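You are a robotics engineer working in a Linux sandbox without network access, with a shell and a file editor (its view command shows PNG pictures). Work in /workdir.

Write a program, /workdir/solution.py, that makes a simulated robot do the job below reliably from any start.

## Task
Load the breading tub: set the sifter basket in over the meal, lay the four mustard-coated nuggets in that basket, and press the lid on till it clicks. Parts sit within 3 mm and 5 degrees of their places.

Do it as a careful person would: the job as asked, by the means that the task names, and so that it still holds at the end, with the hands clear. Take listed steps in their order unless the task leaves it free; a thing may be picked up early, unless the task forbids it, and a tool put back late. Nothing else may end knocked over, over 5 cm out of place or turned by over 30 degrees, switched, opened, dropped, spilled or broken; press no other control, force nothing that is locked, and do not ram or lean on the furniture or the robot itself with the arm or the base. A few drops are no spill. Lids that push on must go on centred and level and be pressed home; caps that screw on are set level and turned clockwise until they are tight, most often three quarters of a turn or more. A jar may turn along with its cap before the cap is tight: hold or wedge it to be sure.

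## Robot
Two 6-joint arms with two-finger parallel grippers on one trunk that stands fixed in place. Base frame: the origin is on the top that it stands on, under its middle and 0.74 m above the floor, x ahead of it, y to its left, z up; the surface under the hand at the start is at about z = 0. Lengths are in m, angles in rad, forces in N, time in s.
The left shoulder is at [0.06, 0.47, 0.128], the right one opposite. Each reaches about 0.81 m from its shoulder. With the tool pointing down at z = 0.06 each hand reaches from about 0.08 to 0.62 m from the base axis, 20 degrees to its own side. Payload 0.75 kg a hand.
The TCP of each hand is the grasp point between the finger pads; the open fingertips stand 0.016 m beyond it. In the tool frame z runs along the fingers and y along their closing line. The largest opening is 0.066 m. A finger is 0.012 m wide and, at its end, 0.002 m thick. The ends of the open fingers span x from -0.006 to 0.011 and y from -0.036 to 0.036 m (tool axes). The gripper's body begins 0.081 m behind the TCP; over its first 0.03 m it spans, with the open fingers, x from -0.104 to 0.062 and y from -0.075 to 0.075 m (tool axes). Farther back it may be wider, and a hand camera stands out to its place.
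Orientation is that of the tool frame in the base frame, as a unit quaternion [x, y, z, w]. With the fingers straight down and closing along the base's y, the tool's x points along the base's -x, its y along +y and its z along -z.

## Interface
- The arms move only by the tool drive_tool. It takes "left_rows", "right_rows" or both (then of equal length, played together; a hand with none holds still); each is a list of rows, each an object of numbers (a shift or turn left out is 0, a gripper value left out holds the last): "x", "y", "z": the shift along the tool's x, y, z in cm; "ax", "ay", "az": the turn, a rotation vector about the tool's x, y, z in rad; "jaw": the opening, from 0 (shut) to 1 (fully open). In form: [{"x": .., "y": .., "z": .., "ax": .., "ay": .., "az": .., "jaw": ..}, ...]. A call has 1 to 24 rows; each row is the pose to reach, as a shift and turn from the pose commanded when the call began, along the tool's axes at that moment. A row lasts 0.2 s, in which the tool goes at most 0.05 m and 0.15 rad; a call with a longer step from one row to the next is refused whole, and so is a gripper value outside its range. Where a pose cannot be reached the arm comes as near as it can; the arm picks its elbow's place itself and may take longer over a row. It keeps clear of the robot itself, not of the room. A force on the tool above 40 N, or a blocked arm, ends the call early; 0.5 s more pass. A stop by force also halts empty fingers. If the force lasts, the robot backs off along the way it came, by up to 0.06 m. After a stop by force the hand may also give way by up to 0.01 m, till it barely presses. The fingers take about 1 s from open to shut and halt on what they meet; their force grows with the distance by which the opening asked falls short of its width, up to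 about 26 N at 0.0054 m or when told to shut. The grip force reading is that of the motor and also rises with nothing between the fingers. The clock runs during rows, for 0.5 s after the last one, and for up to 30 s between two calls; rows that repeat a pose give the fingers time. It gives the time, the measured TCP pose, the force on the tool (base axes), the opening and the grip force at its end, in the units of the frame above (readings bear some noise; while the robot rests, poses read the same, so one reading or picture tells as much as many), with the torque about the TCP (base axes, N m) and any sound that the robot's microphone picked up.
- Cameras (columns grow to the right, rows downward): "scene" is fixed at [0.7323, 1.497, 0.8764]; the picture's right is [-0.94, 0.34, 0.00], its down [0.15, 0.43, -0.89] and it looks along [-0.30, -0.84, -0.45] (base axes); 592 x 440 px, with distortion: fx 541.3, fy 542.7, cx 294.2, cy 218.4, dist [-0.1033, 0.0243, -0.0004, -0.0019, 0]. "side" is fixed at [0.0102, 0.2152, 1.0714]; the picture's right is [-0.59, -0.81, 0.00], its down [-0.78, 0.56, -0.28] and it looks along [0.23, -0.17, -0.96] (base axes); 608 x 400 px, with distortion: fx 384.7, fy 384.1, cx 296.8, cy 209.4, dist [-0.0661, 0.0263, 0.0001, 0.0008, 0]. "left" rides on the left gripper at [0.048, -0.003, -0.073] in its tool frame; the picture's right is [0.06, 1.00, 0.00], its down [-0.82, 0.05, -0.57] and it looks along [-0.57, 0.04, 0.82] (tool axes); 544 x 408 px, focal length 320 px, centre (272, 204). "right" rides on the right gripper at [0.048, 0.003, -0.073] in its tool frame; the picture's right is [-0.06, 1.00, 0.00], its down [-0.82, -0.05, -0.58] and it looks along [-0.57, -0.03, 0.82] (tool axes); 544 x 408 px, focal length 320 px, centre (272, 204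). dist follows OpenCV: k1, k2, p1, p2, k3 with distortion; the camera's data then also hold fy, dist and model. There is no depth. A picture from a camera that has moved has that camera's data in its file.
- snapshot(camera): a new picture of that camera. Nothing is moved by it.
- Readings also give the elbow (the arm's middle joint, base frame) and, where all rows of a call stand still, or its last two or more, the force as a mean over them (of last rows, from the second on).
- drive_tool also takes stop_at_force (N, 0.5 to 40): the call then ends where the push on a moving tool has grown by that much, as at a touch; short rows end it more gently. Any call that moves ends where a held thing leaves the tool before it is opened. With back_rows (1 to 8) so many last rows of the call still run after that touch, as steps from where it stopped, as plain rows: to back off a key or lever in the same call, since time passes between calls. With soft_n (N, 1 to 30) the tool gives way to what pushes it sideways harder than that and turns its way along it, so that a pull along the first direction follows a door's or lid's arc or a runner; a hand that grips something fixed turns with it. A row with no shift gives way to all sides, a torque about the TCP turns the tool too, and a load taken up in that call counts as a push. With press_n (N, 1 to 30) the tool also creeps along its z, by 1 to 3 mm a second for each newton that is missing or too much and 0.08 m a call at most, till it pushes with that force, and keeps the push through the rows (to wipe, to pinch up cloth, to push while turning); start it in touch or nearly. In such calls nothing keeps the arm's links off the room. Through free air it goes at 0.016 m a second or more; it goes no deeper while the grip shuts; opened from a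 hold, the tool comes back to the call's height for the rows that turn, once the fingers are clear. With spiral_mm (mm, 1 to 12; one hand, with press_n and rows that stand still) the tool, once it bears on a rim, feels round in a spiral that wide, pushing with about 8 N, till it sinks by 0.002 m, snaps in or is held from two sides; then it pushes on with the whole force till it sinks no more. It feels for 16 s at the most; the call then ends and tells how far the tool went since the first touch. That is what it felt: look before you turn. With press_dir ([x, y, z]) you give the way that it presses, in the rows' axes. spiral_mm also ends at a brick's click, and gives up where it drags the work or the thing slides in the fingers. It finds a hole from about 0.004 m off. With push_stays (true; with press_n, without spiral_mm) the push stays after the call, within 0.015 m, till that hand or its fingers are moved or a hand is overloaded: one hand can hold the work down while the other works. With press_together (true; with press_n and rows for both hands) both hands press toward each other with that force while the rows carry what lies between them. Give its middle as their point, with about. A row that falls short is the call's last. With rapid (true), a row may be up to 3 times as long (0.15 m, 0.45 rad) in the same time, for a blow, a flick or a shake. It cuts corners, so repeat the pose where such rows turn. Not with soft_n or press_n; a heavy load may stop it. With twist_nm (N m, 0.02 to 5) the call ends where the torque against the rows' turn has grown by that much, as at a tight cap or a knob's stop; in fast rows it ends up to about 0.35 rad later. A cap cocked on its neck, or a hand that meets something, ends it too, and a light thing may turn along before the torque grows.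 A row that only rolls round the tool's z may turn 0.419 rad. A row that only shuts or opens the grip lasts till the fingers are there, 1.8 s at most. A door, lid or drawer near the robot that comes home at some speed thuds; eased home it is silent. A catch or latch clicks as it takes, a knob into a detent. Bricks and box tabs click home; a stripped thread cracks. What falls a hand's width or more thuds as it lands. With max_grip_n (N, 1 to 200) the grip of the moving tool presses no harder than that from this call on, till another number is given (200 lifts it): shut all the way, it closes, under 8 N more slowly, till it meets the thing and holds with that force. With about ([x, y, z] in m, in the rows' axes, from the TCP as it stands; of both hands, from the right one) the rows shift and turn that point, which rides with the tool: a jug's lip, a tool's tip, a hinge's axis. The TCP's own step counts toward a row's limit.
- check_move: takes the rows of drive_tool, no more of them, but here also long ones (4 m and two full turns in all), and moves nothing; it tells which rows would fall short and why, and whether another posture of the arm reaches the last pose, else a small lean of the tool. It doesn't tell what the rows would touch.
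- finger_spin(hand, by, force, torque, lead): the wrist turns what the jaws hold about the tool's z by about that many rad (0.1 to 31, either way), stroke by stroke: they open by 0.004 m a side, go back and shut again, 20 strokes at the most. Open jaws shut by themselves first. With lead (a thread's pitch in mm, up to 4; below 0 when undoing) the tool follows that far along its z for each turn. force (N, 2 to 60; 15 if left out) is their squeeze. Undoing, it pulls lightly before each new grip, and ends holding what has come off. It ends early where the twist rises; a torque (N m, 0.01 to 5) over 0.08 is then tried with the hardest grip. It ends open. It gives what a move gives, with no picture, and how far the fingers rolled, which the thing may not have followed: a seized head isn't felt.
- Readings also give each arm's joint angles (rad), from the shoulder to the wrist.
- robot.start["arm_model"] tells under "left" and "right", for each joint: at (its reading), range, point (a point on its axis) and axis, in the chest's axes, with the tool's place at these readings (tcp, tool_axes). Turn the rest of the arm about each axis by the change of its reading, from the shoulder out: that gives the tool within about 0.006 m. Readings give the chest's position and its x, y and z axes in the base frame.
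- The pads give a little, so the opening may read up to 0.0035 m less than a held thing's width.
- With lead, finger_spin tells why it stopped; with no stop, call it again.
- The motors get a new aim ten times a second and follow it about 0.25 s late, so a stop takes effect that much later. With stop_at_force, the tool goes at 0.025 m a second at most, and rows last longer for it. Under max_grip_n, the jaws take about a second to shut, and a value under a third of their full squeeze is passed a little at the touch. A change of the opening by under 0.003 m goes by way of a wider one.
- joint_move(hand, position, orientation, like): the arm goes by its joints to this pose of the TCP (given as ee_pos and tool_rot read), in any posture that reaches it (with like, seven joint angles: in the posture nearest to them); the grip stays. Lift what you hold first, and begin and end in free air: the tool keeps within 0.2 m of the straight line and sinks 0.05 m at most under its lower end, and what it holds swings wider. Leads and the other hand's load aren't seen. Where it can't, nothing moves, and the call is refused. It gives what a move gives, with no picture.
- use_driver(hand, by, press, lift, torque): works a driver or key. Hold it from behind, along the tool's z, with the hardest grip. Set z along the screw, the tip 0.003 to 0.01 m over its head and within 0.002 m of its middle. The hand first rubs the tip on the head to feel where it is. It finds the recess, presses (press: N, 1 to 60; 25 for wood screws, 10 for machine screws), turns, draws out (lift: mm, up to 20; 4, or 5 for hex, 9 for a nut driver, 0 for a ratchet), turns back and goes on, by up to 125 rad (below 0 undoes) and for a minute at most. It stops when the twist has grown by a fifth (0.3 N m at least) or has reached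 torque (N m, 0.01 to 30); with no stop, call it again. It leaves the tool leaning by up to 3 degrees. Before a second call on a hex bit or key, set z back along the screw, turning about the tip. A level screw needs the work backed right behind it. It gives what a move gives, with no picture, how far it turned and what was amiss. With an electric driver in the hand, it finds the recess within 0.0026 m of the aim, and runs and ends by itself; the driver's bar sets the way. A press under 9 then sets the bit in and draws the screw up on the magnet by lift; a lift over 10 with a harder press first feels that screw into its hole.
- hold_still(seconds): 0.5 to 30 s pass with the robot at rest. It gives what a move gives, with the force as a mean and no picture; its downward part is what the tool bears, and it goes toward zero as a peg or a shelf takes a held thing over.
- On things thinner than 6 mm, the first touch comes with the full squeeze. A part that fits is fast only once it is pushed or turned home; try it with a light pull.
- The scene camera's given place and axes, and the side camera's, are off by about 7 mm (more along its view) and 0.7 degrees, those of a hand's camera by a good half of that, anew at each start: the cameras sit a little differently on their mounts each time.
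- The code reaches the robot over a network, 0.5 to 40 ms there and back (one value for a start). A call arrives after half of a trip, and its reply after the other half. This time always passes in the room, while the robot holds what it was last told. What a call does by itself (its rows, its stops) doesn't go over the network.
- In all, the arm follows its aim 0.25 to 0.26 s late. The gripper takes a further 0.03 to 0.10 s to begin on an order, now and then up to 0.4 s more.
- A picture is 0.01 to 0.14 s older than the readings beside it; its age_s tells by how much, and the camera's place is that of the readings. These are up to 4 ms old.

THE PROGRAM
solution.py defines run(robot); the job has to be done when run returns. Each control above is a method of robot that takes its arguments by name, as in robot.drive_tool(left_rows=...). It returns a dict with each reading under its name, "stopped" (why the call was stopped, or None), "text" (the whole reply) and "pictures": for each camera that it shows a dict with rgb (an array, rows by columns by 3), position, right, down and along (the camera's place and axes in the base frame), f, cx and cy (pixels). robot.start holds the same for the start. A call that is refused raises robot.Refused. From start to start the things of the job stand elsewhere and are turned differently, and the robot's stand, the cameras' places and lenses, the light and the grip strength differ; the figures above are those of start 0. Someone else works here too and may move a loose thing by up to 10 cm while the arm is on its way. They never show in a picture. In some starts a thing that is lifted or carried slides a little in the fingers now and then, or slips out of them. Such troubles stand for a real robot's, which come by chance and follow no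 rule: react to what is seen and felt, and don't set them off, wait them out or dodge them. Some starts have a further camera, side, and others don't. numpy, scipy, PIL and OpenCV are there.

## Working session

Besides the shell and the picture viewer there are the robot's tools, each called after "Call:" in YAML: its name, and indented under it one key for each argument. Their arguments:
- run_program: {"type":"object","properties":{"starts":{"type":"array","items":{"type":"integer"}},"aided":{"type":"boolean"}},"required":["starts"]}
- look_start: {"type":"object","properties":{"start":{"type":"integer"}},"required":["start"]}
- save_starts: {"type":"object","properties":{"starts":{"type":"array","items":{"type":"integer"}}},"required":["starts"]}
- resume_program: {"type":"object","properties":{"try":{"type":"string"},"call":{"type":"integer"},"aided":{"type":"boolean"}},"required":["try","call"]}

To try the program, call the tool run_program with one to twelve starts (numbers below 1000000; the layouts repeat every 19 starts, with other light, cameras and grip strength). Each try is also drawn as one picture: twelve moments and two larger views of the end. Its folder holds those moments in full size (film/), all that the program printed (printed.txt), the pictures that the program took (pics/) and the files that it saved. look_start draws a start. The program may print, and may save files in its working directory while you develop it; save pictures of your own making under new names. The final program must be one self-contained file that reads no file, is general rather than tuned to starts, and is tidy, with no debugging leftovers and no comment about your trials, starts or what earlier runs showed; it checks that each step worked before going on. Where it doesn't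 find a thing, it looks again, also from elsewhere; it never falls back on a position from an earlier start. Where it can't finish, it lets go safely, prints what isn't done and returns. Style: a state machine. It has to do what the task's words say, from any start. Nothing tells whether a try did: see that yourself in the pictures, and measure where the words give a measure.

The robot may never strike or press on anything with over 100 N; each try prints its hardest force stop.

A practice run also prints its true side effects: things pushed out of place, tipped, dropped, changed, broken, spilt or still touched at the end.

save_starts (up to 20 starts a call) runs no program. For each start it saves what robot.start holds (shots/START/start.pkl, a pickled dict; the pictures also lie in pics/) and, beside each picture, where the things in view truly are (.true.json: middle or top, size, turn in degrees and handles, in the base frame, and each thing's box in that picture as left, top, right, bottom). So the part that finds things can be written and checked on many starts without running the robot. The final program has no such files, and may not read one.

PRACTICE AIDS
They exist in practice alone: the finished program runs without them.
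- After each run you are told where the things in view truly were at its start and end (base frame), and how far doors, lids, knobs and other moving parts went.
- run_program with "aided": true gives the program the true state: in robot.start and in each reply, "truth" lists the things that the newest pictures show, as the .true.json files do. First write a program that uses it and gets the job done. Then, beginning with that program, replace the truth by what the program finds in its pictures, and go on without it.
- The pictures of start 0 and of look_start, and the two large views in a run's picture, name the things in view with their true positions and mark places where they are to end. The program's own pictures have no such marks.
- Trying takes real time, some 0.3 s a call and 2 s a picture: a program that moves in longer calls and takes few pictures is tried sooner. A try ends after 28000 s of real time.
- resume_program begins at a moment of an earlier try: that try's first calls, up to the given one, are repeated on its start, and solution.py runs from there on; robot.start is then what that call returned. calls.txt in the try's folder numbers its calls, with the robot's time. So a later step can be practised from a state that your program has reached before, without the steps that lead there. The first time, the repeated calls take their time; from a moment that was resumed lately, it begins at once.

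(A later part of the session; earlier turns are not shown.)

View /workdir/runs/032_start1911/film.png

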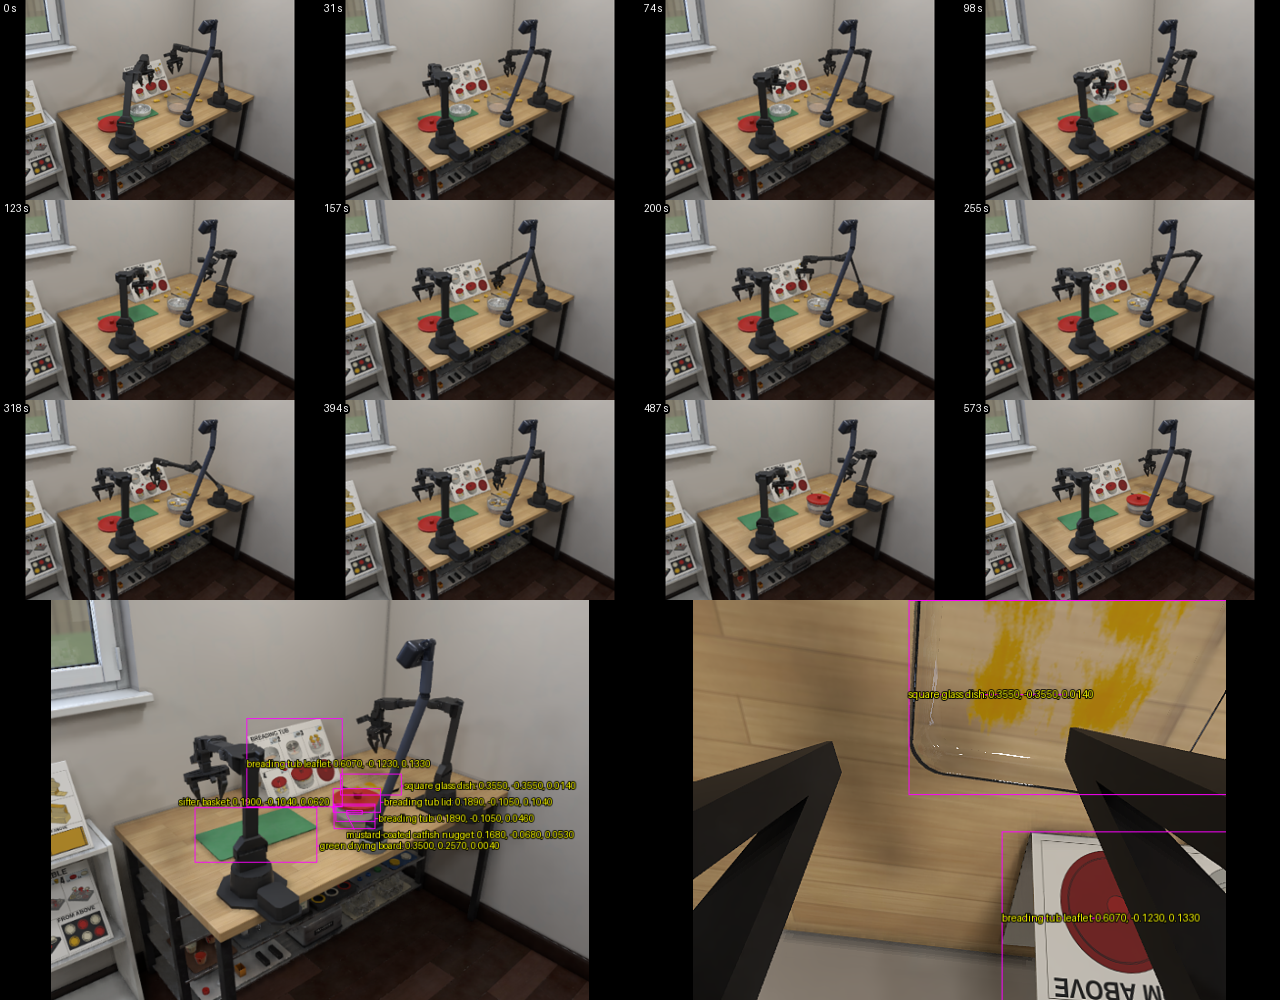

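View /workdir/runs/032_start1913/film.png

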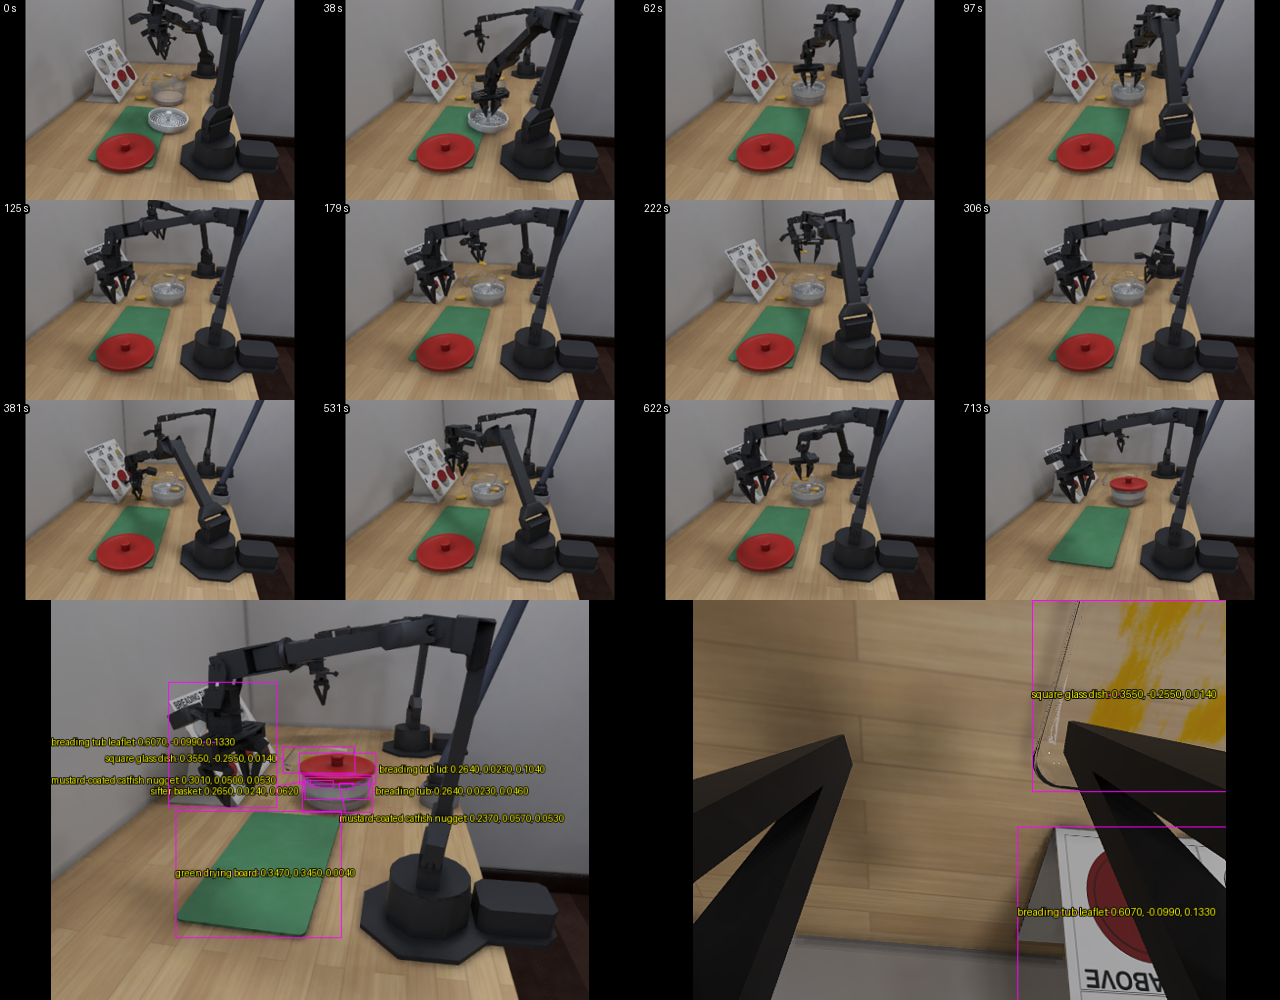

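```bash
cd /workdir; cat src/50_job.py
```

```text
# ---------------------------------------------------------------- the job

NUGGETS = 4
CARRY_Z = 0.16  # a hand this high passes over everything, with its load
DISH_FLOOR = 0.005
OFF_CENTRE = (0.0013, np.inf, np.inf, 0.0021, 0.0025)  # the basket may stay so far off, by the nuggets in it
WORK_X = 0.62  # no hand reaches a nugget farther ahead
LOOKOUTS = ((0.26, -0.34), (0.26, -0.46), (0.34, -0.22), (0.3, 0.06), (0.14, -0.3), (0.46, -0.3), (0.22, -0.5),
            (0.34, -0.5), (0.14, 0.14), (0.46, -0.06), (0.34, 0.22), (0.26, 0.5), (0.22, 0.38))  # cover the table
FIRST_LOOK = {TUB: (0.28, -0.08), BASKET: (0.28, 0.16), LID: (0.32, 0.42), DISH: LOOKOUTS[0]}  # searches begin here


class State(Enum):
    GET_READY = auto()
    ASSESS = auto()
    TAKE_BASKET = auto()
    SET_BASKET = auto()
    TAKE_NUGGET = auto()
    TAKE_LEANING_NUGGET = auto()
    LAY_NUGGET = auto()
    TAKE_LID = auto()
    SET_LID = auto()
    PRESS_LID = auto()
    HAND_OVER = auto()
    PUT_BACK = auto()
    RECOVER = auto()
    GIVE_UP = auto()
    WITHDRAW = auto()
    END = auto()


@dataclass
class Load:
    """What a hand holds: its middle and its level axes in the tool's axes, and the grip's width."""
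    arm: Arm
    kind: object
    middle: np.ndarray
    axes: np.ndarray
    width: float
    origin: np.ndarray  # where it was taken
    setbacks: int = 0
    slides: list = field(default_factory=list)  # how far it seemed to have slid, look by look
    texture: np.ndarray = None  # of the part between the fingers, at the last look

    @property
    def place(self):
        return self.arm.position + self.arm.frame @ self.middle

    @property
    def held(self):
        return self.arm.width > 0.4 * self.width and self.arm.width < OPENING - 0.002

    def level_frame(self, heading):
        """The tool's axes that hold it level with the camera looking toward heading."""
        return turn(UP * (heading - heading_and_lean(self.axes.T)[0])) @ self.axes.T


class Job:
    """The states of the job; each returns the next one or raises Setback."""

    def __init__(self, robot):
        self.rig = Rig(robot)
        self.load = None
        self.tub = self.dish = None
        self.parts = {}  # basket and lid, as last seen
        self.inside = set()  # those of them that are in or on the tub
        self.laid = []  # nuggets in the basket, from the middle of its foot
        self.loose = []  # nuggets elsewhere
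        self.missed = []  # grasps that failed
        self.shift = np.zeros(3)  # the basket from its seat, as measured from above
        self.watched = None  # the tub's foot in the watching hand's view
        self.surveys = Counter()  # how often each lookout was searched for nuggets
        self.settings = Counter()  # how often the basket was set down in the tub, by the nuggets in it
        self.delivered = 0  # nuggets let go in the basket
        self.table_bare = False  # no loose nugget was found anywhere
        self.visits = Counter()  # of each state
        self.setbacks = Counter()  # by the state in which they came
        self.state = State.GET_READY

    @property
    def swing(self):
        """How far round to look from: each setback in a state makes it look from another side."""
        return (0.0, 0.4, -0.4)[self.setbacks[self.state] % 3]

    # ------------------------------------------------------------ getting about

    def rise(self, arm):
        if arm.position[2] < CARRY_Z - 0.012:
            for z in (min(arm.position[2] + 0.06, CARRY_Z), CARRY_Z):
                arm.move(arm.nearest(at_height(arm.position, z), arm.frame), speed=0.1)

    def travel(self, arm, position, frame):
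        """Up, across and down."""
        self.rise(arm)
        if position[2] < CARRY_Z - 0.012:
            arm.move(arm.nearest(at_height(position, CARRY_Z), frame), frame)
        arm.move(position, frame)

    def park(self, arm):
        heading = -0.15 * np.sign(arm.shoulder[1])
        loaded = self.load and self.load.arm is arm
        frame = self.load.level_frame(heading) if loaded else tool_frame(heading)
        position = arm.nearest(at_height(arm.shoulder + 0.32 * level(heading), CARRY_Z + 0.02), frame)
        if norm(arm.position - position) > 0.03:
            self.travel(arm, position, frame)

    def free_arms(self, point):
        """The empty hands, the nearer to point first."""
        arms = [arm for arm in self.rig.arms if not (self.load and self.load.arm is arm)]
        return sorted(arms, key=lambda arm: apart(arm.shoulder, point))

    def view(self, arms, target, distance, swing=0.0, ahead=0.33):
        """A picture of target from as steeply above as one of the arms can take it, or None."""
        for slant, arm, aside in itertools.product((0.12, 0.25, 0.4, 0.55, 0.7, 0.85), arms, (1.0, 0.5, 0.0)):
            heading = arm.azimuth(target) + aside * swing
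            position, frame = vantage(target, distance, slant, heading, ahead)
            hand = position + hand_points(OPENING) @ frame.T
            if (position[2] > CARRY_Z - 0.012 and arm.reaches(position, frame, 0.02)
                    and min(off_robot(hand, arm).min(), off_far_side(hand, np.zeros(3)).min()) > 0.01):
                self.park(self.rig.other(arm))
                self.travel(arm, position, frame)
                return arm.look()
        return None

    def survey(self, lookouts):
        """Pictures of the table from each lookout, then again from another side."""
        for swing, lookout in itertools.product((0.0, -0.6), lookouts):
            target = at_height(lookout, 0.0)
            picture = self.view(self.free_arms(target), target, 0.37, swing, 0.36)
            if picture:
                yield picture, target, 0.27

    def search(self, shape, last, distance):
        """Pictures, each with the point that it is aimed at and the reach of the search round that:
        of where a part last was, then of everywhere."""
        for swing, farther in ((self.swing, 0.0), (0.5 - self.swing, 0.07)) if last is not None else ():
            picture = self.view(self.free_arms(last), last, distance + farther, swing)
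            if picture:
                yield picture, at_height(last, 0.0), 0.13
        first = FIRST_LOOK[shape] if last is None else last
        yield from self.survey(sorted((first, *LOOKOUTS), key=lambda lookout: apart(lookout, first)))

    # ------------------------------------------------------------ looking at things

    def read_tub(self, picture, near, half):
        """Find the tub in a picture from above and note what is in it; returns whether it was found."""
        for shape in sorted((TUB, BASKET, LID), key=lambda shape: shape not in (self.inside or {TUB})):
            pose = find_round(picture, shape, Pose(near + shape.seat * UP), half)
            if pose is None or pose.foot[2] < 0.6 * shape.seat and shape is not TUB:
                continue
            self.tub = Pose(pose.up(-shape.seat), pose.axis)
            if shape is TUB:
                self.inside, self.laid = set(), []
                return True
            self.parts[shape] = pose
            self.inside = {BASKET} if shape is BASKET else self.inside | {LID}
            if abs(self.tub.foot[2]) > 0.025 or pose.tilt > 0.15:
                self.tub = Pose(at_height(self.tub.foot, 0.0))
            elif shape is BASKET:
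                self.tub = tub_round(picture, pose, shape.seat) or self.tub
                self.shift = (pose.foot - self.tub.up(shape.seat)) @ self.tub.frame
                nuggets = self.nuggets_in(picture, pose)
                self.laid = self.laid if self.load and len(nuggets) < len(self.laid) else nuggets
            return True
        return False

    @staticmethod
    def nuggets_in(picture, basket):
        own = picture.seen_from(basket.foot, basket.frame)
        nuggets = find_nuggets(own, BASKET_FLOOR * UP, 0.085, smears=False)
        return [nugget for nugget in nuggets if norm(nugget.foot[:2]) < 0.085]

    def nuggets_outside(self, picture, centre, half):
        """The nuggets in a picture that are on the table or in the dish."""
        nuggets = find_nuggets(picture, at_height(centre, DISH_FLOOR / 2), half)
        sights = [picture.on_plane(picture.project(nugget.foot + NUGGET.height * UP), 0.052) for nugget in nuggets]
        return [nugget for nugget, sight in zip(nuggets, sights)
                if apart(sight, self.tub.foot) > 0.085 and nugget.foot[0] < WORK_X]

    def note_loose(self, nuggets):
        self.loose = nuggets + [old for old in self.loose if all(apart(old.foot, new.foot) > 0.04 for new in nuggets)]

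    @property
    def basket_seated(self):
        basket = self.parts[BASKET]
        rise = basket.foot[2] - self.tub.up(BASKET.seat)[2]
        return abs(rise) < 0.008 and angle_between(basket.axis, self.tub.axis) < 0.08

    @property
    def basket_centred(self):
        count = NUGGETS if self.basket_full else len(self.laid)
        return norm(self.shift[:2]) < OFF_CENTRE[count] + 0.0002 * self.settings[len(self.laid)]

    @property
    def basket_full(self):
        return len(self.laid) >= NUGGETS or self.delivered >= NUGGETS and self.table_bare

    def room(self, arm, target, nuggets=()):
        """A function that gives the clearance of points from the things on the table."""
        cylinders = [(self.tub.foot, RIM_OUTER + 0.006, RIM_Z + 0.004)] if apart(self.tub.foot, target) > 0.05 else []
        cylinders += [(pose.foot, shape.radius + 0.006, shape.height) for shape, pose in self.parts.items()
                      if shape not in self.inside and apart(pose.foot, target) > 0.05]

        def clearance(points):
            return np.min([off_robot(points, arm) + 0.004, off_far_side(points, target) + 0.004,
                           *(off_cylinder(points, *cylinder) for cylinder in cylinders),
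                           *(off_nugget(points, nugget) for nugget in nuggets),
                           *([off_dish(points, self.dish, target)] if self.dish else [])], axis=0)
        return clearance

    def room_round(self, arm, nugget, others):
        """The same for a nugget that is to be taken, wherever it lies."""
        if nugget.foot[2] < BASKET.seat:
            return self.room(arm, nugget.foot, others)
        foot, wall = at_height(self.parts[BASKET].foot, BASKET.seat), at_height(self.tub.foot, 0.0)
        return lambda points: off_basket(points, foot, wall, others)

    # ------------------------------------------------------------ states: deciding

    def get_ready(self):
        for arm in self.rig.arms:
            arm.reset_aim()
            arm.look()
            self.park(arm)
        return State.ASSESS

    def find_tub(self):
        """Look into the tub from close above."""
        for _ in range(3):
            last = at_height(self.tub.foot, 0.05) if self.tub else None
            if not any(self.read_tub(*sight) for sight in self.search(TUB, last, 0.25)):
                break
            if last is not None and apart(last, self.tub.foot) < 0.04:
                return
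        raise Setback("the tub isn't to be seen")

    def assess(self):
        """Choose the next step from what is in the tub."""
        self.find_tub()
        if LID in self.inside and self.rig.clicked:
            return State.WITHDRAW
        self.rig.clicked = False
        if LID in self.inside:
            self.inside.remove(LID)
            return State.TAKE_LID
        if BASKET in self.inside and not self.basket_seated:
            self.inside.remove(BASKET)
        leaning_nugget = any(overhang(nugget) > 0.005 for nugget in self.laid)
        if BASKET in self.inside and leaning_nugget and self.visits[State.TAKE_LEANING_NUGGET] < 4:
            return State.TAKE_LEANING_NUGGET
        if BASKET not in self.inside or not self.basket_centred:
            return State.TAKE_BASKET
        return State.TAKE_LID if self.basket_full else State.TAKE_NUGGET

    # ------------------------------------------------------------ states: basket and lid

    def lean_at_tub(self, arm, shape):
        """The least lean with which this arm can bring the part into the tub, or None."""
        outward = arm.azimuth(self.tub.foot)
        for spare, lean in itertools.product((0.05, 0.03, 0.016), np.arange(0.2, 0.66, 0.05)):
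            if all(arm.reaches(at_height(self.tub.foot, z + shape.grip_height), leaning(outward, lean), spare)
                   for z in (shape.seat, 0.11)):
                return lean
        return None

    def knob_grasp(self, arm, shape, knob, lean):
        """Tool axes with this lean for taking a knob, or None."""
        room = self.room(arm, knob)
        for swing in sorted(np.arange(-2.4, 2.5, 0.4) * np.sign(arm.shoulder[1]) - 0.01, key=abs):
            frame = leaning(arm.azimuth(knob) + swing, lean)
            if (arm.reaches(knob, frame, 0.02) and arm.reaches(knob - 0.14 * frame[:, 2], frame, 0.02)
                    and room(knob + hand_points(OPENING) @ frame.T).min() > 0.008):
                return frame
        return None

    def locate(self, shape):
        """Look for the basket or the lid."""
        last = self.parts.pop(shape, None)
        for picture, near, half in self.search(shape, last and last.foot, 0.34):
            pose = find_round(picture, shape, Pose(near), half + 0.08)
            if pose:
                self.parts[shape] = pose
                return pose
        raise Setback(f"the {shape.name} isn't to be seen")

    def take_round(self, shape):
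        pose = self.parts[shape] if shape in self.inside else self.locate(shape)
        knob = pose.up(shape.grip_height)
        ways = [(arm, self.lean_at_tub(arm, shape)) for arm in self.free_arms(knob)]
        ways = [way for way in ways if way[1]] + [(arm, lean) for arm, _ in ways for lean in (0.2, 0.5, -0.2)]
        for arm, lean in ways:
            frame = self.knob_grasp(arm, shape, knob, lean)
            if frame is not None:
                break
        else:
            raise Setback(f"neither hand can reach the {shape.name}")
        if shape in self.inside:
            self.watch_tub(arm, frame)
        else:
            self.park(self.rig.other(arm))
        self.travel(arm, knob - 0.14 * frame[:, 2], frame)
        sightings = []
        for distance in (0.07, 0.035):
            pose = find_round(arm.look(), shape, pose, 0.1)
            if pose is None or apart(pose.up(shape.grip_height), knob) > 0.04:
                raise Setback(f"the {shape.name} isn't where it was")
            self.parts[shape], knob = pose, pose.up(shape.grip_height)
            sightings.append(knob)
            arm.move(knob - distance * frame[:, 2], frame, speed=0.1)
        knob = knob + np.clip(sightings[1] - sightings[0], -0.008, 0.008)
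        arm.move(knob - 0.025 * frame[:, 2], frame, speed=0.06, jaw=shape.knob + 0.028, within=0.0025)
        if arm.lower(knob, frame) > 0.008:
            raise Setback(f"the fingers met the {shape.name}'s knob")
< truncated lines 316-474 >
..._outside(picture, last, 0.13) if picture else []
            if nuggets:
                nuggets.sort(key=lambda nugget: apart(nugget.foot, last))
                self.dish = self.dish and refit_dish(picture, self.dish, nuggets[0].foot)
                for nugget in nuggets:
                    nugget.foot[2] = DISH_FLOOR if self.dish and beyond_rim(nugget.foot, self.dish) < 0 else 0.0
                self.note_loose(nuggets)
                return nuggets

    def choose_grasp(self, nugget, others):
        """The cheapest grasp that an arm can make, by preference an arm that also reaches the tub."""
        choices = []
        for arm in self.rig.arms:
            if apart(arm.shoulder, nugget.foot) < 0.7:
                extra = max(apart(arm.shoulder, self.tub.foot) - 0.57, 0) * 400
                for way in nugget_grasps(arm, nugget, self.room_round(arm, nugget, others)):
                    way.cost += extra + 6 * sum(way.resembles(failed) for failed in self.missed)
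                    choices.append((arm, way))
        refused = -np.inf  # the most room from the robot that has proved too little
        for arm, way in sorted(choices, key=lambda choice: choice[1].cost):
            poses = [(way.back(0.12), way.frame), (way.back(-0.004), way.frame)]
            if way.clearance < -0.008 or not all(arm.reaches(*pose, 0.02) for pose in poses):
                continue
            margin = off_robot(way.position + hand_points(OPENING)[20:] @ way.frame.T, arm).min()
            if margin > 0.04 or margin > refused + 0.001 and arm.allows(poses):
                return arm, way
            refused = max(refused, margin)
        raise Setback("no hand finds room round a nugget")

    def take_nugget(self):
        if not (self.loose and self.dish and apart(self.loose[0].foot, self.dish.foot) > 0.3):
            self.look_over_dish()
        nuggets = self.next_nugget()
        self.table_bare = not nuggets
        if self.table_bare:
            return State.ASSESS if self.basket_full else State.GIVE_UP
        self.loose.append(self.loose.pop(0))  # its turn comes last, should this try fail
        self.grasp_nugget(*nuggets)
        nugget = self.loose.pop()
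        if self.load:
            return State.LAY_NUGGET
        self.loose.insert(0, nugget)
        return State.TAKE_NUGGET

    def take_leaning_nugget(self):
        """Take up a nugget that leans on the basket's side or post, to lay it flat."""
        self.laid.sort(key=overhang, reverse=True)
        foot = at_height(self.parts[BASKET].foot, BASKET.seat)
        nuggets = [Spot(foot + nugget.foot, nugget.heading, nugget.score) for nugget in self.laid]
        beyond = max(apart(nuggets[0].foot, foot) - 0.058, 0.0)  # it stands higher, so it looks farther out
        nuggets[0].foot += 0.005 * UP - beyond * level(bearing(self.laid[0].foot))
        self.grasp_nugget(*nuggets)
        if not self.load:
            return State.ASSESS
        self.laid.pop(0)
        self.delivered -= 1
        return State.LAY_NUGGET

    def grasp_nugget(self, nugget, *others):
        """Take a nugget across; where there is no room for that, only slide it to where there is."""
        arm, grasp = self.choose_grasp(nugget, others)
        self.missed.append(grasp)
        self.park(self.rig.other(arm))
        self.travel(arm, grasp.back(0.12), grasp.frame)
        seen, position, frame = self.close_in(arm, nugget, grasp)
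        if arm.lower(position, frame) > 0.009:
            raise Setback("the fingers met something on their way round the nugget")
        end_to_end = abs(grasp.frame[:, 1] @ level(nugget.heading)) > 0.7
        arm.grip(0, max_grip_n=6 if end_to_end else 12)
        if not (0.045 < arm.width < 0.063 if end_to_end else 0.017 < arm.width < 0.045):
            raise Setback("the fingers missed the nugget")
        hand, room = grasp.position + hand_points(grasp.opening) @ grasp.frame.T, self.room_round(arm, nugget, others)
        if end_to_end:  # held so, it would slip out if lifted
            nugget.foot = nugget.foot + self.slide(arm, roomier_shifts(nugget, hand, room))
            arm.grip(OPENING)
            return self.rise(arm)
        if arm.width > 0.029:  # a narrower grip is on its tapered end and may not hold
            self.missed.pop()
        heading = heading_and_lean(frame)[0]
        heading += np.pi * (abs(wrap(seen.heading - heading)) > np.pi / 2)
        middle = frame.T @ (seen.foot + NUGGET.height * UP - arm.position) * [1, 0, 1]
        self.load = Load(arm, NUGGET, middle, frame.T @ turn(UP * heading), arm.width, seen.foot)
        if nugget.foot[2] < DISH_FLOOR:
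            self.slide(arm, freeing_shifts(nugget, hand, room))

    @staticmethod
    def close_in(arm, nugget, grasp):
        """Come down on a nugget in two looks; returns it and the grasp's pose, corrected by what they show."""
        seen = None
        for distance, opening in ((0.048, None), (0.028, grasp.opening)):
            found = find_nuggets(arm.look(), (seen or nugget).foot, 0.014 if seen else 0.03,
                                 seen and seen.heading, smears=nugget.foot[2] == DISH_FLOOR)
            turned = wrap(2 * (found[0].heading - nugget.heading)) / 2 if found else np.inf
            if abs(turned) > 0.3:
                raise Setback("the nugget isn't where it was")
            drift = np.clip(0.65 * (found[0].foot - seen.foot), -0.005, 0.005) if seen else 0.0
            seen = Spot(found[0].foot + drift, found[0].heading, found[0].score)
            position = seen.foot + turn(UP * turned) @ (grasp.position - nugget.foot)
            frame = turn(UP * turned) @ grasp.frame
            arm.move(position - distance * frame[:, 2], frame, speed=0.08, jaw=opening, within=opening and 0.0012)
        return seen, position, frame

    @staticmethod
    def slide(arm, shifts):
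        """Slide what the hand holds along the table by the first shift that the arm can make; returns that."""
        for shift in shifts:
            goal = arm.position + shift
            if abs(goal[1]) < 0.57 and arm.reaches(goal, arm.frame) and arm.allows([(goal, arm.frame)]):
                arm.move(goal + 0.001 * UP, speed=0.04)
                return shift
        return np.zeros(3)

    def look_past_nugget(self):
        """A picture with the held nugget left out; notes whether that has slid in the fingers.

        Mustard behind the nugget can pass for a slide, so the least one counts while its texture stays."""
        load, arm = self.load, self.load.arm
        if not load.held:
            raise Setback("the nugget has slipped out")
        picture = arm.look()
        own = picture.seen_from(load.place, arm.frame @ load.axes)
        found = find_nuggets(own, -NUGGET.height * UP, 0.02, heading=0.0, smears=False)
        before, texture = min(load.slides, key=abs, default=0.0), picture.between_fingers()
        if load.slides and np.corrcoef(texture, load.texture)[0, 1] < 0.45:
            load.slides = []
        load.slides.append(before + found[0].foot[0] if found else 0.0)
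        slide = np.array([min(load.slides, key=abs) - before, 0.0, 0.0])
        load.middle, load.texture = load.middle + load.axes @ slide * [1, 0, 1], texture
        own.hide(slide + np.r_[NUGGET.points(20, -0.004) + 0.006 * UP, NUGGET.points(20, -0.002) - 0.002 * UP])
        return picture

    def choose_place(self, quarters, headings):
        """The cheapest way that the arm has to lay its nugget in one of these quarters, or None."""
        load, arm, basket = self.load, self.load.arm, self.parts[BASKET]
        opening, wall = min(arm.width + 0.011, OPENING), (self.tub.foot - basket.foot) @ basket.frame
        foot = at_height(basket.foot, BASKET.seat)
        for way in nugget_places((load.middle, load.axes), opening, arm.azimuth(foot), quarters, headings,
                                 self.laid, wall):
            if way.cost < 60 and all(arm.reaches(foot + way.position + z * UP, way.frame, 0.018) for z in (0, 0.07)):
                return way
        return None

    def lay_nugget(self):
        arm = self.load.arm
        self.rise(arm)
        self.look_past_nugget()
        quarters = free_quarters(self.laid, arm.azimuth(self.tub.foot) + np.pi / 4)
        place = self.choose_place(quarters, np.arange(24) * np.pi / 12)
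        if place is None:
            return State.HAND_OVER
        self.park(self.rig.other(arm))
        expected = self.parts[BASKET]
        above = at_height(expected.foot, BASKET.seat) + overlook(place)
        self.travel(arm, arm.nearest(above, place.frame), place.frame)
        for rise, find in ((0.053, find_round), (0.0, follow_round)):
            basket = find(self.look_past_nugget(), BASKET, expected)
            if basket is None or apart(basket.foot, expected.foot) > 0.035:
                self.find_tub()
                raise Setback("the basket isn't where it was")
            self.parts[BASKET], self.tub = basket, Pose(basket.up(-BASKET.seat), basket.axis)
            middle = place.position + place.frame @ self.load.middle
            heading = bearing(place.frame @ self.load.axes[:, 0])
            quarter = quarters[np.abs(wrap(quarters - bearing(middle))).argmin()]
            place = self.choose_place([quarter], [heading]) or place
            foot = arm.position + (basket.foot - arm.position) @ basket.frame  # the tilt seen is the hand's own
            position, frame = foot + place.position, basket.frame @ place.frame
            if rise:
                arm.move(arm.nearest(position + rise * UP, frame), frame, speed=0.08)
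                expected = Pose(arm.position + basket.frame @ (foot - arm.position), basket.axis)
        if arm.lower(position, frame) > 0.026:
            raise Setback("the nugget met something on its way into the basket")
        self.delivered += 1
        self.let_go(place.opening)
        return State.ASSESS

    # ------------------------------------------------------------ states: when things go otherwise

    def note_below(self):
        """Expect the load on the table under the hand."""
        kind, foot = self.load.kind, at_height(self.load.place, 0.0)
        if kind is NUGGET:
            self.note_loose([Spot(foot, 0.0, 1.0)])
            self.delivered += apart(foot, self.tub.foot) < RIM_INNER
        else:
            self.parts[kind] = Pose(foot)
            self.inside.discard(kind)

    def free_patch(self, toward, within):
        """The patch of the table for the load that is nearest to lying within a distance of a point;
        returns it and the hand's pose there."""
        load, arm, patches = self.load, self.load.arm, []
        radius, height = (0.06, NUGGET.height) if load.kind is NUGGET else (load.kind.radius, 0.0)
        room = self.room(arm, np.zeros(3), self.loose)
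        for x, y in itertools.product(np.arange(0.12, 0.46, 0.02), np.arange(-0.5, 0.5, 0.02)):
            patch = np.array([x, y, 0.0])
            clear = min(room(patch + 0.005 * UP), beyond_rim(patch, self.dish) if self.dish else 1.0) - radius
            patches.append((max(apart(patch, toward) - within, 0) - 8 * min(clear, 0.025), patch))
        for _, patch in sorted(patches, key=lambda patch: patch[0]):
            frame = load.level_frame(arm.azimuth(patch))
            position = patch + height * UP - frame @ load.middle
            if arm.reaches(position, frame, 0.02) and arm.reaches(at_height(position, CARRY_Z), frame):
                return patch, position, frame
        raise Setback("there is no room to put the load down")

    def put_down(self, toward, within=0.0):
        """Set the load on a patch of the table that has been seen to be free."""
        arm, seen = self.load.arm, self.load.origin
        for _ in range(4):
            patch, position, frame = self.free_patch(toward, within)
            picture = apart(patch, seen) > 0.03 and self.view(self.free_arms(patch), patch, 0.37)
            if not picture:
                break
            self.note_loose(self.nuggets_outside(picture, patch, 0.2))
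            seen = patch
        self.park(self.rig.other(arm))
        self.travel(arm, position + 0.045 * UP, frame)
        arm.lower(position, frame)
        self.note_below()
        self.let_go(min(arm.width + 0.02, OPENING))

    def hand_over(self):
        """This hand doesn't reach the tub: leave the load where the other one can take it."""
        self.put_down(self.rig.other(self.load.arm).shoulder, 0.5)
        return State.ASSESS

    def put_back(self):
        """The load sits badly in the fingers: leave it, to be taken afresh."""
        self.put_down(self.load.origin)
        return State.ASSESS

    def recover(self):
        """Get both hands into free air, then go on with the load if it is still held."""
        self.rig.call("hold_still", seconds=1.0)
        if self.load and not self.load.held:
            self.note_below()
            self.load = None
        for arm in self.rig.arms:
            loaded = self.load and self.load.arm is arm
            if loaded and self.load.kind in self.inside:
                self.let_go(self.load.width + 0.016)
            elif not loaded and arm.width < OPENING - 0.002:
                arm.grip(min(arm.width + 0.012, OPENING))
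            self.rise(arm)
            arm.reset_aim()
            if not (self.load and self.load.arm is arm):
                arm.grip(OPENING)
        if self.load is None:
            return State.ASSESS
        self.load.setbacks += 1
        if self.load.setbacks % 3 == 0:
            return State.PUT_BACK
        return {NUGGET: State.LAY_NUGGET, BASKET: State.SET_BASKET, LID: State.SET_LID}[self.load.kind]

    def give_up(self):
        if self.load and self.load.held:
            self.put_down(self.load.origin)
        return State.WITHDRAW

    def withdraw(self):
        for arm in self.rig.arms:
            self.park(arm)
        return State.END

    def undone(self):
        steps = (("set the basket in the tub", BASKET in self.inside),
                 (f"lay {NUGGETS - len(self.laid)} more nugget(s) in it", self.basket_full),
                 ("press the lid on", self.rig.clicked))
        return [step for step, done in steps if not done]


def run(robot):
    job = Job(robot)
    while job.state is not State.END:
        job.visits[job.state] += 1
        if job.visits[job.state] > (60 if job.state in (State.ASSESS, State.RECOVER) else 24):
            job.state = State.GIVE_UP
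        try:
            job.state = getattr(job, job.state.name.lower())()
        except (Setback, ValueError, LookupError) as setback:
            print(f"{job.state.name}: {setback}")
            job.setbacks[job.state] += 1
            if job.state not in (State.GIVE_UP, State.WITHDRAW):
                job.state = State.RECOVER
            elif job.setbacks[job.state] > 2:
                job.state = State.END
    if job.undone():
        print("Not done:", "; ".join(job.undone()))
```

```bash
cd /workdir; sed -n 316,474p src/50_job.py; cat show.py; awk '$2>170 && $2<290' runs/032_start1913/calls.txt | grep snapshot | tr '\n' ';'; ls runs/032_start1913/pics | grep png | tr '\n' ' '
```

```text
        arm.grip(0, max_grip_n=200)
        if abs(arm.width - shape.knob) > 0.004:
            raise Setback(f"the fingers missed the {shape.name}'s knob")
        self.load = Load(arm, shape, -shape.grip_height * frame.T @ pose.axis, frame.T @ pose.frame, arm.width, knob)
        if shape not in self.inside:
            del self.parts[shape]

    def take_basket(self):
        self.take_round(BASKET)
        return State.SET_BASKET

    def take_lid(self):
        self.take_round(LID)
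        return State.SET_LID

    def post_watcher(self, watcher, holder_hand):
        """Put the free hand where its camera sees the tub from the side, clear of the other hand."""
        target = at_height(self.tub.foot, RIM_Z)
        swings = sorted(np.arange(-3, 4) * 0.2, key=lambda swing: abs(swing - self.swing))
        for distance, swing in itertools.product((0.34, 0.38, 0.3, 0.43), swings):
            position, frame = vantage(target, distance, 0.87, watcher.azimuth(target) + swing, 0.45)
            hand = position + hand_points(OPENING) @ frame.T
            if (watcher.reaches(position, frame, 0.015) and off_robot(hand, watcher).min() > 0.02
                    and np.linalg.norm(hand[:, None] - holder_hand, axis=-1).min() > 0.07):
                return self.travel(watcher, position, frame)
        raise Setback("the free hand finds no place to watch from")

    def watch_tub(self, holder, frame):
        """Find the tub in the view of the hand that will watch the holder come in with these tool axes.

        From the side the clear tub is hard to place, so a basket in it stands for it."""
        watcher, last = self.rig.other(holder), at_height(self.tub.foot, 0.0)
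        shape, shift = (BASKET, at_height(self.shift, 0.0)) if BASKET in self.inside else (TUB, 0.0)
        self.park(holder)
        self.post_watcher(watcher, last + 0.13 * UP + hand_points(0.03) @ frame.T)
        picture = watcher.look()
        pose = find_round(picture, shape, Pose(last + shape.seat * UP), 0.06)
        if pose is None or pose.score < 0.6 or pose.tilt > 0.2 or apart(last, pose.foot) > 0.04:
            self.find_tub()
            raise Setback("the watching hand doesn't see the tub where it was")
        self.tub = Pose(pose.foot - pose.frame @ (shape.seat * UP + shift), pose.axis)
        self.watched = fit_rings(picture, [FOOT], self.tub, (2.5, 2, 1.5), (0.01, 1e-4, 1e-4))

    def bring_to_tub(self):
        """Hold the part over the tub in the other hand's view; returns whether it is in reach."""
        holder = self.load.arm
        frame = self.load.level_frame(holder.azimuth(self.tub.foot))
        if not holder.reaches(at_height(self.tub.foot, 0.105 + self.load.kind.grip_height), frame, 0.006):
            return False
        self.watch_tub(holder, frame)
        self.travel(holder, holder.nearest(at_height(self.tub.foot, CARRY_Z + 0.005), frame), frame)
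        return True

    def servo(self, steps):
        """Lead the held part down through steps of (height of its foot, error allowed) while it is watched.

        A part that tips has caught on something or slid in the fingers; it goes back to the first step."""
        load, holder, shape, tub = self.load, self.load.arm, self.load.kind, self.tub
        step, stuck, touching, error = 0, 0, False, tub.foot[2] * UP
        for tries in range(40):
            picture = self.rig.other(holder).look()
            part = find_round(picture, shape, Pose(load.place + error, tub.axis), 0.05)
            if part is None:
                raise Setback(f"the held {shape.name} isn't to be seen")
            load.axes = holder.frame.T @ aligning(UP, part.axis @ tub.frame)
            load.middle = -shape.grip_height * load.axes[:, 2]
            error = part.foot - load.place
            foot = fit_rings(picture, [FOOT], self.watched, (4, 2.5, 2, 1.5), (0.01, 1e-4, 1e-4))
            if foot.count < 0.5 * self.watched.count:
                raise Setback("the tub has moved")
            origin = tub.foot + foot.foot - self.watched.foot
            offset, tilt = (part.foot - origin) @ tub.frame, angle_between(part.axis, tub.axis)
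            down, centred = offset[2] < steps[step][0] + 0.003, norm(offset[:2]) < steps[step][1] + tries * 2.5e-5
            stuck = stuck + 1 if touching and not down else 0
            if stuck > 3:
                raise Setback(f"the {shape.name} doesn't go down to its seat")
            if tilt > 0.045:
                step = 0
            elif down and centred and (touching or tilt < 0.02):
                step += 1
                if step == len(steps):
                    return
            levelling = np.eye(3) if touching and step else aligning(part.axis @ tub.frame, UP)
            touching = step == len(steps) - 1
            shift = (origin - part.up(shape.grip_height)) @ tub.frame + (steps[step][0] + shape.grip_height) * UP
            holder.follow(holder.route(holder.position + shift, levelling @ holder.frame, 0.05), touching=touching)
        raise Setback(f"the {shape.name} won't line up with the tub")

    def let_go(self, opening):
        """Open a little, leave upward, then open wide."""
        arm, self.load = self.load.arm, None
        arm.grip(opening)
        self.rise(arm)
        arm.grip(OPENING)

    def set_basket(self):
        descent = []  # a basket that is in the tub already is only nudged to the middle
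        if BASKET not in self.inside:
            if not self.bring_to_tub():
                return State.HAND_OVER
            descent = [(0.106, 0.003), (0.097, 0.002), (0.086, 0.0025), (0.07, 0.003), (0.054, 0.002), (0.046, 0.0012)]
        self.servo([*descent, (0.041, 0.0009), (0.0385, 0.001)])
        self.settings[len(self.laid)] += 1
        self.inside.add(BASKET)
        self.let_go(BASKET.knob + 0.016)
        return State.ASSESS

    def set_lid(self):
        if not self.bring_to_tub():
            return State.HAND_OVER
        self.servo([(0.108, 0.002), (0.101, 0.0012), (0.096, 0.0011), (0.084, 0.0025)])
        self.inside.add(LID)
        self.parts[LID] = Pose(self.tub.up(LID.seat), self.tub.axis)
        return State.PRESS_LID

    def press_lid(self):
        """Push straight down, a little harder each time, till the lid clicks."""
        arm = self.load.arm
        resting, newton, idle = arm.aim, arm.pushing_down(), arm.push
        for push in np.arange(3, 46, 3):
            stopped = arm.drive([arm.aim + newton * 1.5, resting + newton * push, resting + newton * push])
            if self.rig.clicked or stopped or abs(arm.push - idle) > 33:
                break
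        if not stopped:
            arm.drive(list(np.linspace(arm.aim, resting, 7)[1:]))
        if not self.rig.clicked:
            raise Setback("the lid didn't click")
        self.let_go(OPENING)
        return State.ASSESS

    # ------------------------------------------------------------ states: nuggets

    def look_over_dish(self):
        """Find the dish from high above, where all its rim shows, and note the nuggets round it."""
        for _ in range(3):
            last = self.dish and self.dish.foot
            for picture, near, _ in itertools.islice(self.search(DISH, last, 0.37), 5):
                self.note_loose(self.nuggets_outside(picture, near, 0.27))
                dish = find_dish(picture, near, 0.16)
                if dish:
                    self.dish = dish
                    break
            if self.dish is None or last is not None and apart(last, self.dish.foot) < 0.03:
                return

    def next_nugget(self):
        """Look at a loose nugget from close above; returns it and its neighbours, or nothing."""
        pictures = self.survey(sorted(LOOKOUTS, key=self.surveys.__getitem__))
        while True:
            while not self.loose:
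                picture, near, half = next(pictures, (None, None, None))
                if picture is None:
                    return []
                self.surveys[tuple(near[:2])] += 1
                self.note_loose(self.nuggets_outside(picture, near, half))
            last = self.loose.pop(0).foot
            arms, target = self.free_arms(last), at_height(last, 0.0)
            picture = self.view(arms, target, 0.26, self.swing) or self.view(arms, target, 0.35, self.swing)
            nuggets = self.nuggets_outside(picture, last, 0.13) if picture else []
import sys
exec(open('/workdir/dev/lib.py').read())
L=pickle.load(open(glob.glob(f'/workdir/runs/{sys.argv[1]}*/log.pkl')[0],'rb'))
idx=[int(i) for i in sys.argv[2:]] or range(len(L))
ims=[label(L[i]['shot']['rgb'][:,:,::-1],f"{i} {L[i]['cam']} {L[i]['tag']}") for i in idx]
cols=3 if len(ims)<=9 else 4 if len(ims)<=16 else 6
if cols>3: ims=[cv2.resize(i,None,fx=3/cols,fy=3/cols,interpolation=cv2.INTER_AREA) for i in ims]
sheet(ims,min(cols,len(ims)))
127 170.8 s snapshot;132 180.6 s snapshot;137 191.4 s snapshot;142 196.4 s snapshot;147 206.1 s snapshot;152 217.3 s snapshot;174 248.3 s snapshot;178 255.6 s snapshot;180 259.8 s snapshot;184 267.7 s snapshot;186 270.1 s snapshot;000_left.png 000_right.png 000_scene.png 000_side.png 002_left.png 005_right.png 012_right.png 018_left.png 021_left.png 023_left.png 025_left.png 040_right.png 044_right.png 046_right.png 048_right.png 051_right.png 053_right.png 055_right.png 057_right.png 060_right.png 062_right.png 064_right.png 074_left.png 081_right.png 084_left.png 087_left.png 095_right.png 097_right.png 100_right.png 109_left.png 114_right.png 117_right.png 119_right.png 124_right.png 126_right.png 137_right.png 140_right.png 146_left.png 152_right.png 158_right.png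 164_left.png 169_right.png 175_right.png 181_left.png 206_left.png 210_right.png 213_right.png 217_right.png 219_right.png 236_right.png 238_right.png 242_right.png 245_right.png 254_right.png 267_left.png 272_right.png 275_right.png 283_left.png 285_left.png 309_left.png 314_right.png 316_right.png 318_right.png 322_right.png 324_right.png 333_right.png 336_right.png 339_right.png 355_left.png 361_right.png 363_right.png 367_right.png 369_right.png 382_left.png 386_right.png 390_left.png 395_left.png 397_left.png 406_left.png 410_left.png 413_left.png 427_left.png 431_right.png 434_right.png 437_right.png 439_right.png 448_right.png 451_right.png 454_right.png 471_left.png 474_left.png 476_left.png 479_left.png 492_right.png 495_right.png 497_right.png 499_right.png 501_right.png 503_right.png 505_right.png 520_left.png 
```

```bash
cd /workdir; cat dev/lib.py | head -60; python3 - <<'E'
import cv2, numpy as np
def sheet(d,names,out):
    ims=[]
    for n in names:
        im=cv2.imread(f'{d}/pics/{n}.png'); cv2.putText(im,n,(5,20),0,0.7,(0,0,255),2); ims.append(im)
    while len(ims)%3: ims.append(np.zeros_like(ims[0]))
    cv2.imwrite(out,np.vstack([np.hstack(ims[i:i+3]) for i in range(0,len(ims),3)]))
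sheet('runs/032_start1913',['137_right','140_right','146_left','158_right','175_right','181_left'],'tmp/a.png')
sheet('runs/031_start1903',['201_right','204_right','210_left','221_right','237_right','243_left'],'tmp/b.png')
E
```

```text
import glob, pickle, json, numpy as np, cv2, time
np.set_printoptions(precision=1,suppress=True,linewidth=170)
exec(''.join(open(f).read() for f in sorted(glob.glob('/workdir/src/*.py'))))
def startpic(d,h,mount=np.zeros(3)):
    return mkpic(d['pictures'][h],mount,d,h)
def mkpic(shot,mount,l,h):
    p=Picture(shot,mount); p.tcp=np.array(l[h+'_ee_pos']); p.frame=Rotation.from_quat(l[h+'_tool_rot']).as_matrix(); return p
def overlay(pic,items,s=1):
    im=cv2.resize(pic.rgb[:,:,::-1].copy(),None,fx=s,fy=s,interpolation=cv2.INTER_CUBIC)
    for rings,pose in items:
        for rg in rings:
            if rg.under: continue
            l,n,e,real=ring_edges(pic,pose,rg,1.5)
            if not len(l): continue
            u=pic.project(pose.foot+l@aligning(UP,pose.axis).T)
            for a,b,r in zip(u,e,real): cv2.circle(im,tuple(((a+.5)*s-.5).round().astype(int)),0 if s==1 else 1,(255,0,0) if r and norm(a-b)<.9 else (0,0,255),-1)
    return im
def sheet(ims,cols,out='/workdir/tmp/a.png'):
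    ims=list(ims)
    while len(ims)%cols: ims.append(np.zeros_like(ims[0]))
    cv2.imwrite(out,np.vstack([np.hstack(ims[i:i+cols]) for i in range(0,len(ims),cols)]))
NAMES={'tub':'breading tub','basket':'sifter basket','lid':'breading tub lid'}
def loadlog(run):
    out=[]
    for e in pickle.load(open(glob.glob(f'/workdir/runs/{run}*/log.pkl')[0],'rb')):
        h=e['cam']; l=e['last']
        e['pic']=mkpic(e['shot'],e['mount'],l,h)
        out.append(e)
    return out
def tfoot(e,name):
    t=[t for t in e['truth'] if t['name']==NAMES[name]]
    return at_height(t[0]['centre'],t[0]['foot_top_z'][0]) if t else None
def label(im,t): im=im.copy(); cv2.putText(im,t,(4,400),0,.5,(0,255,255),1); return im
```

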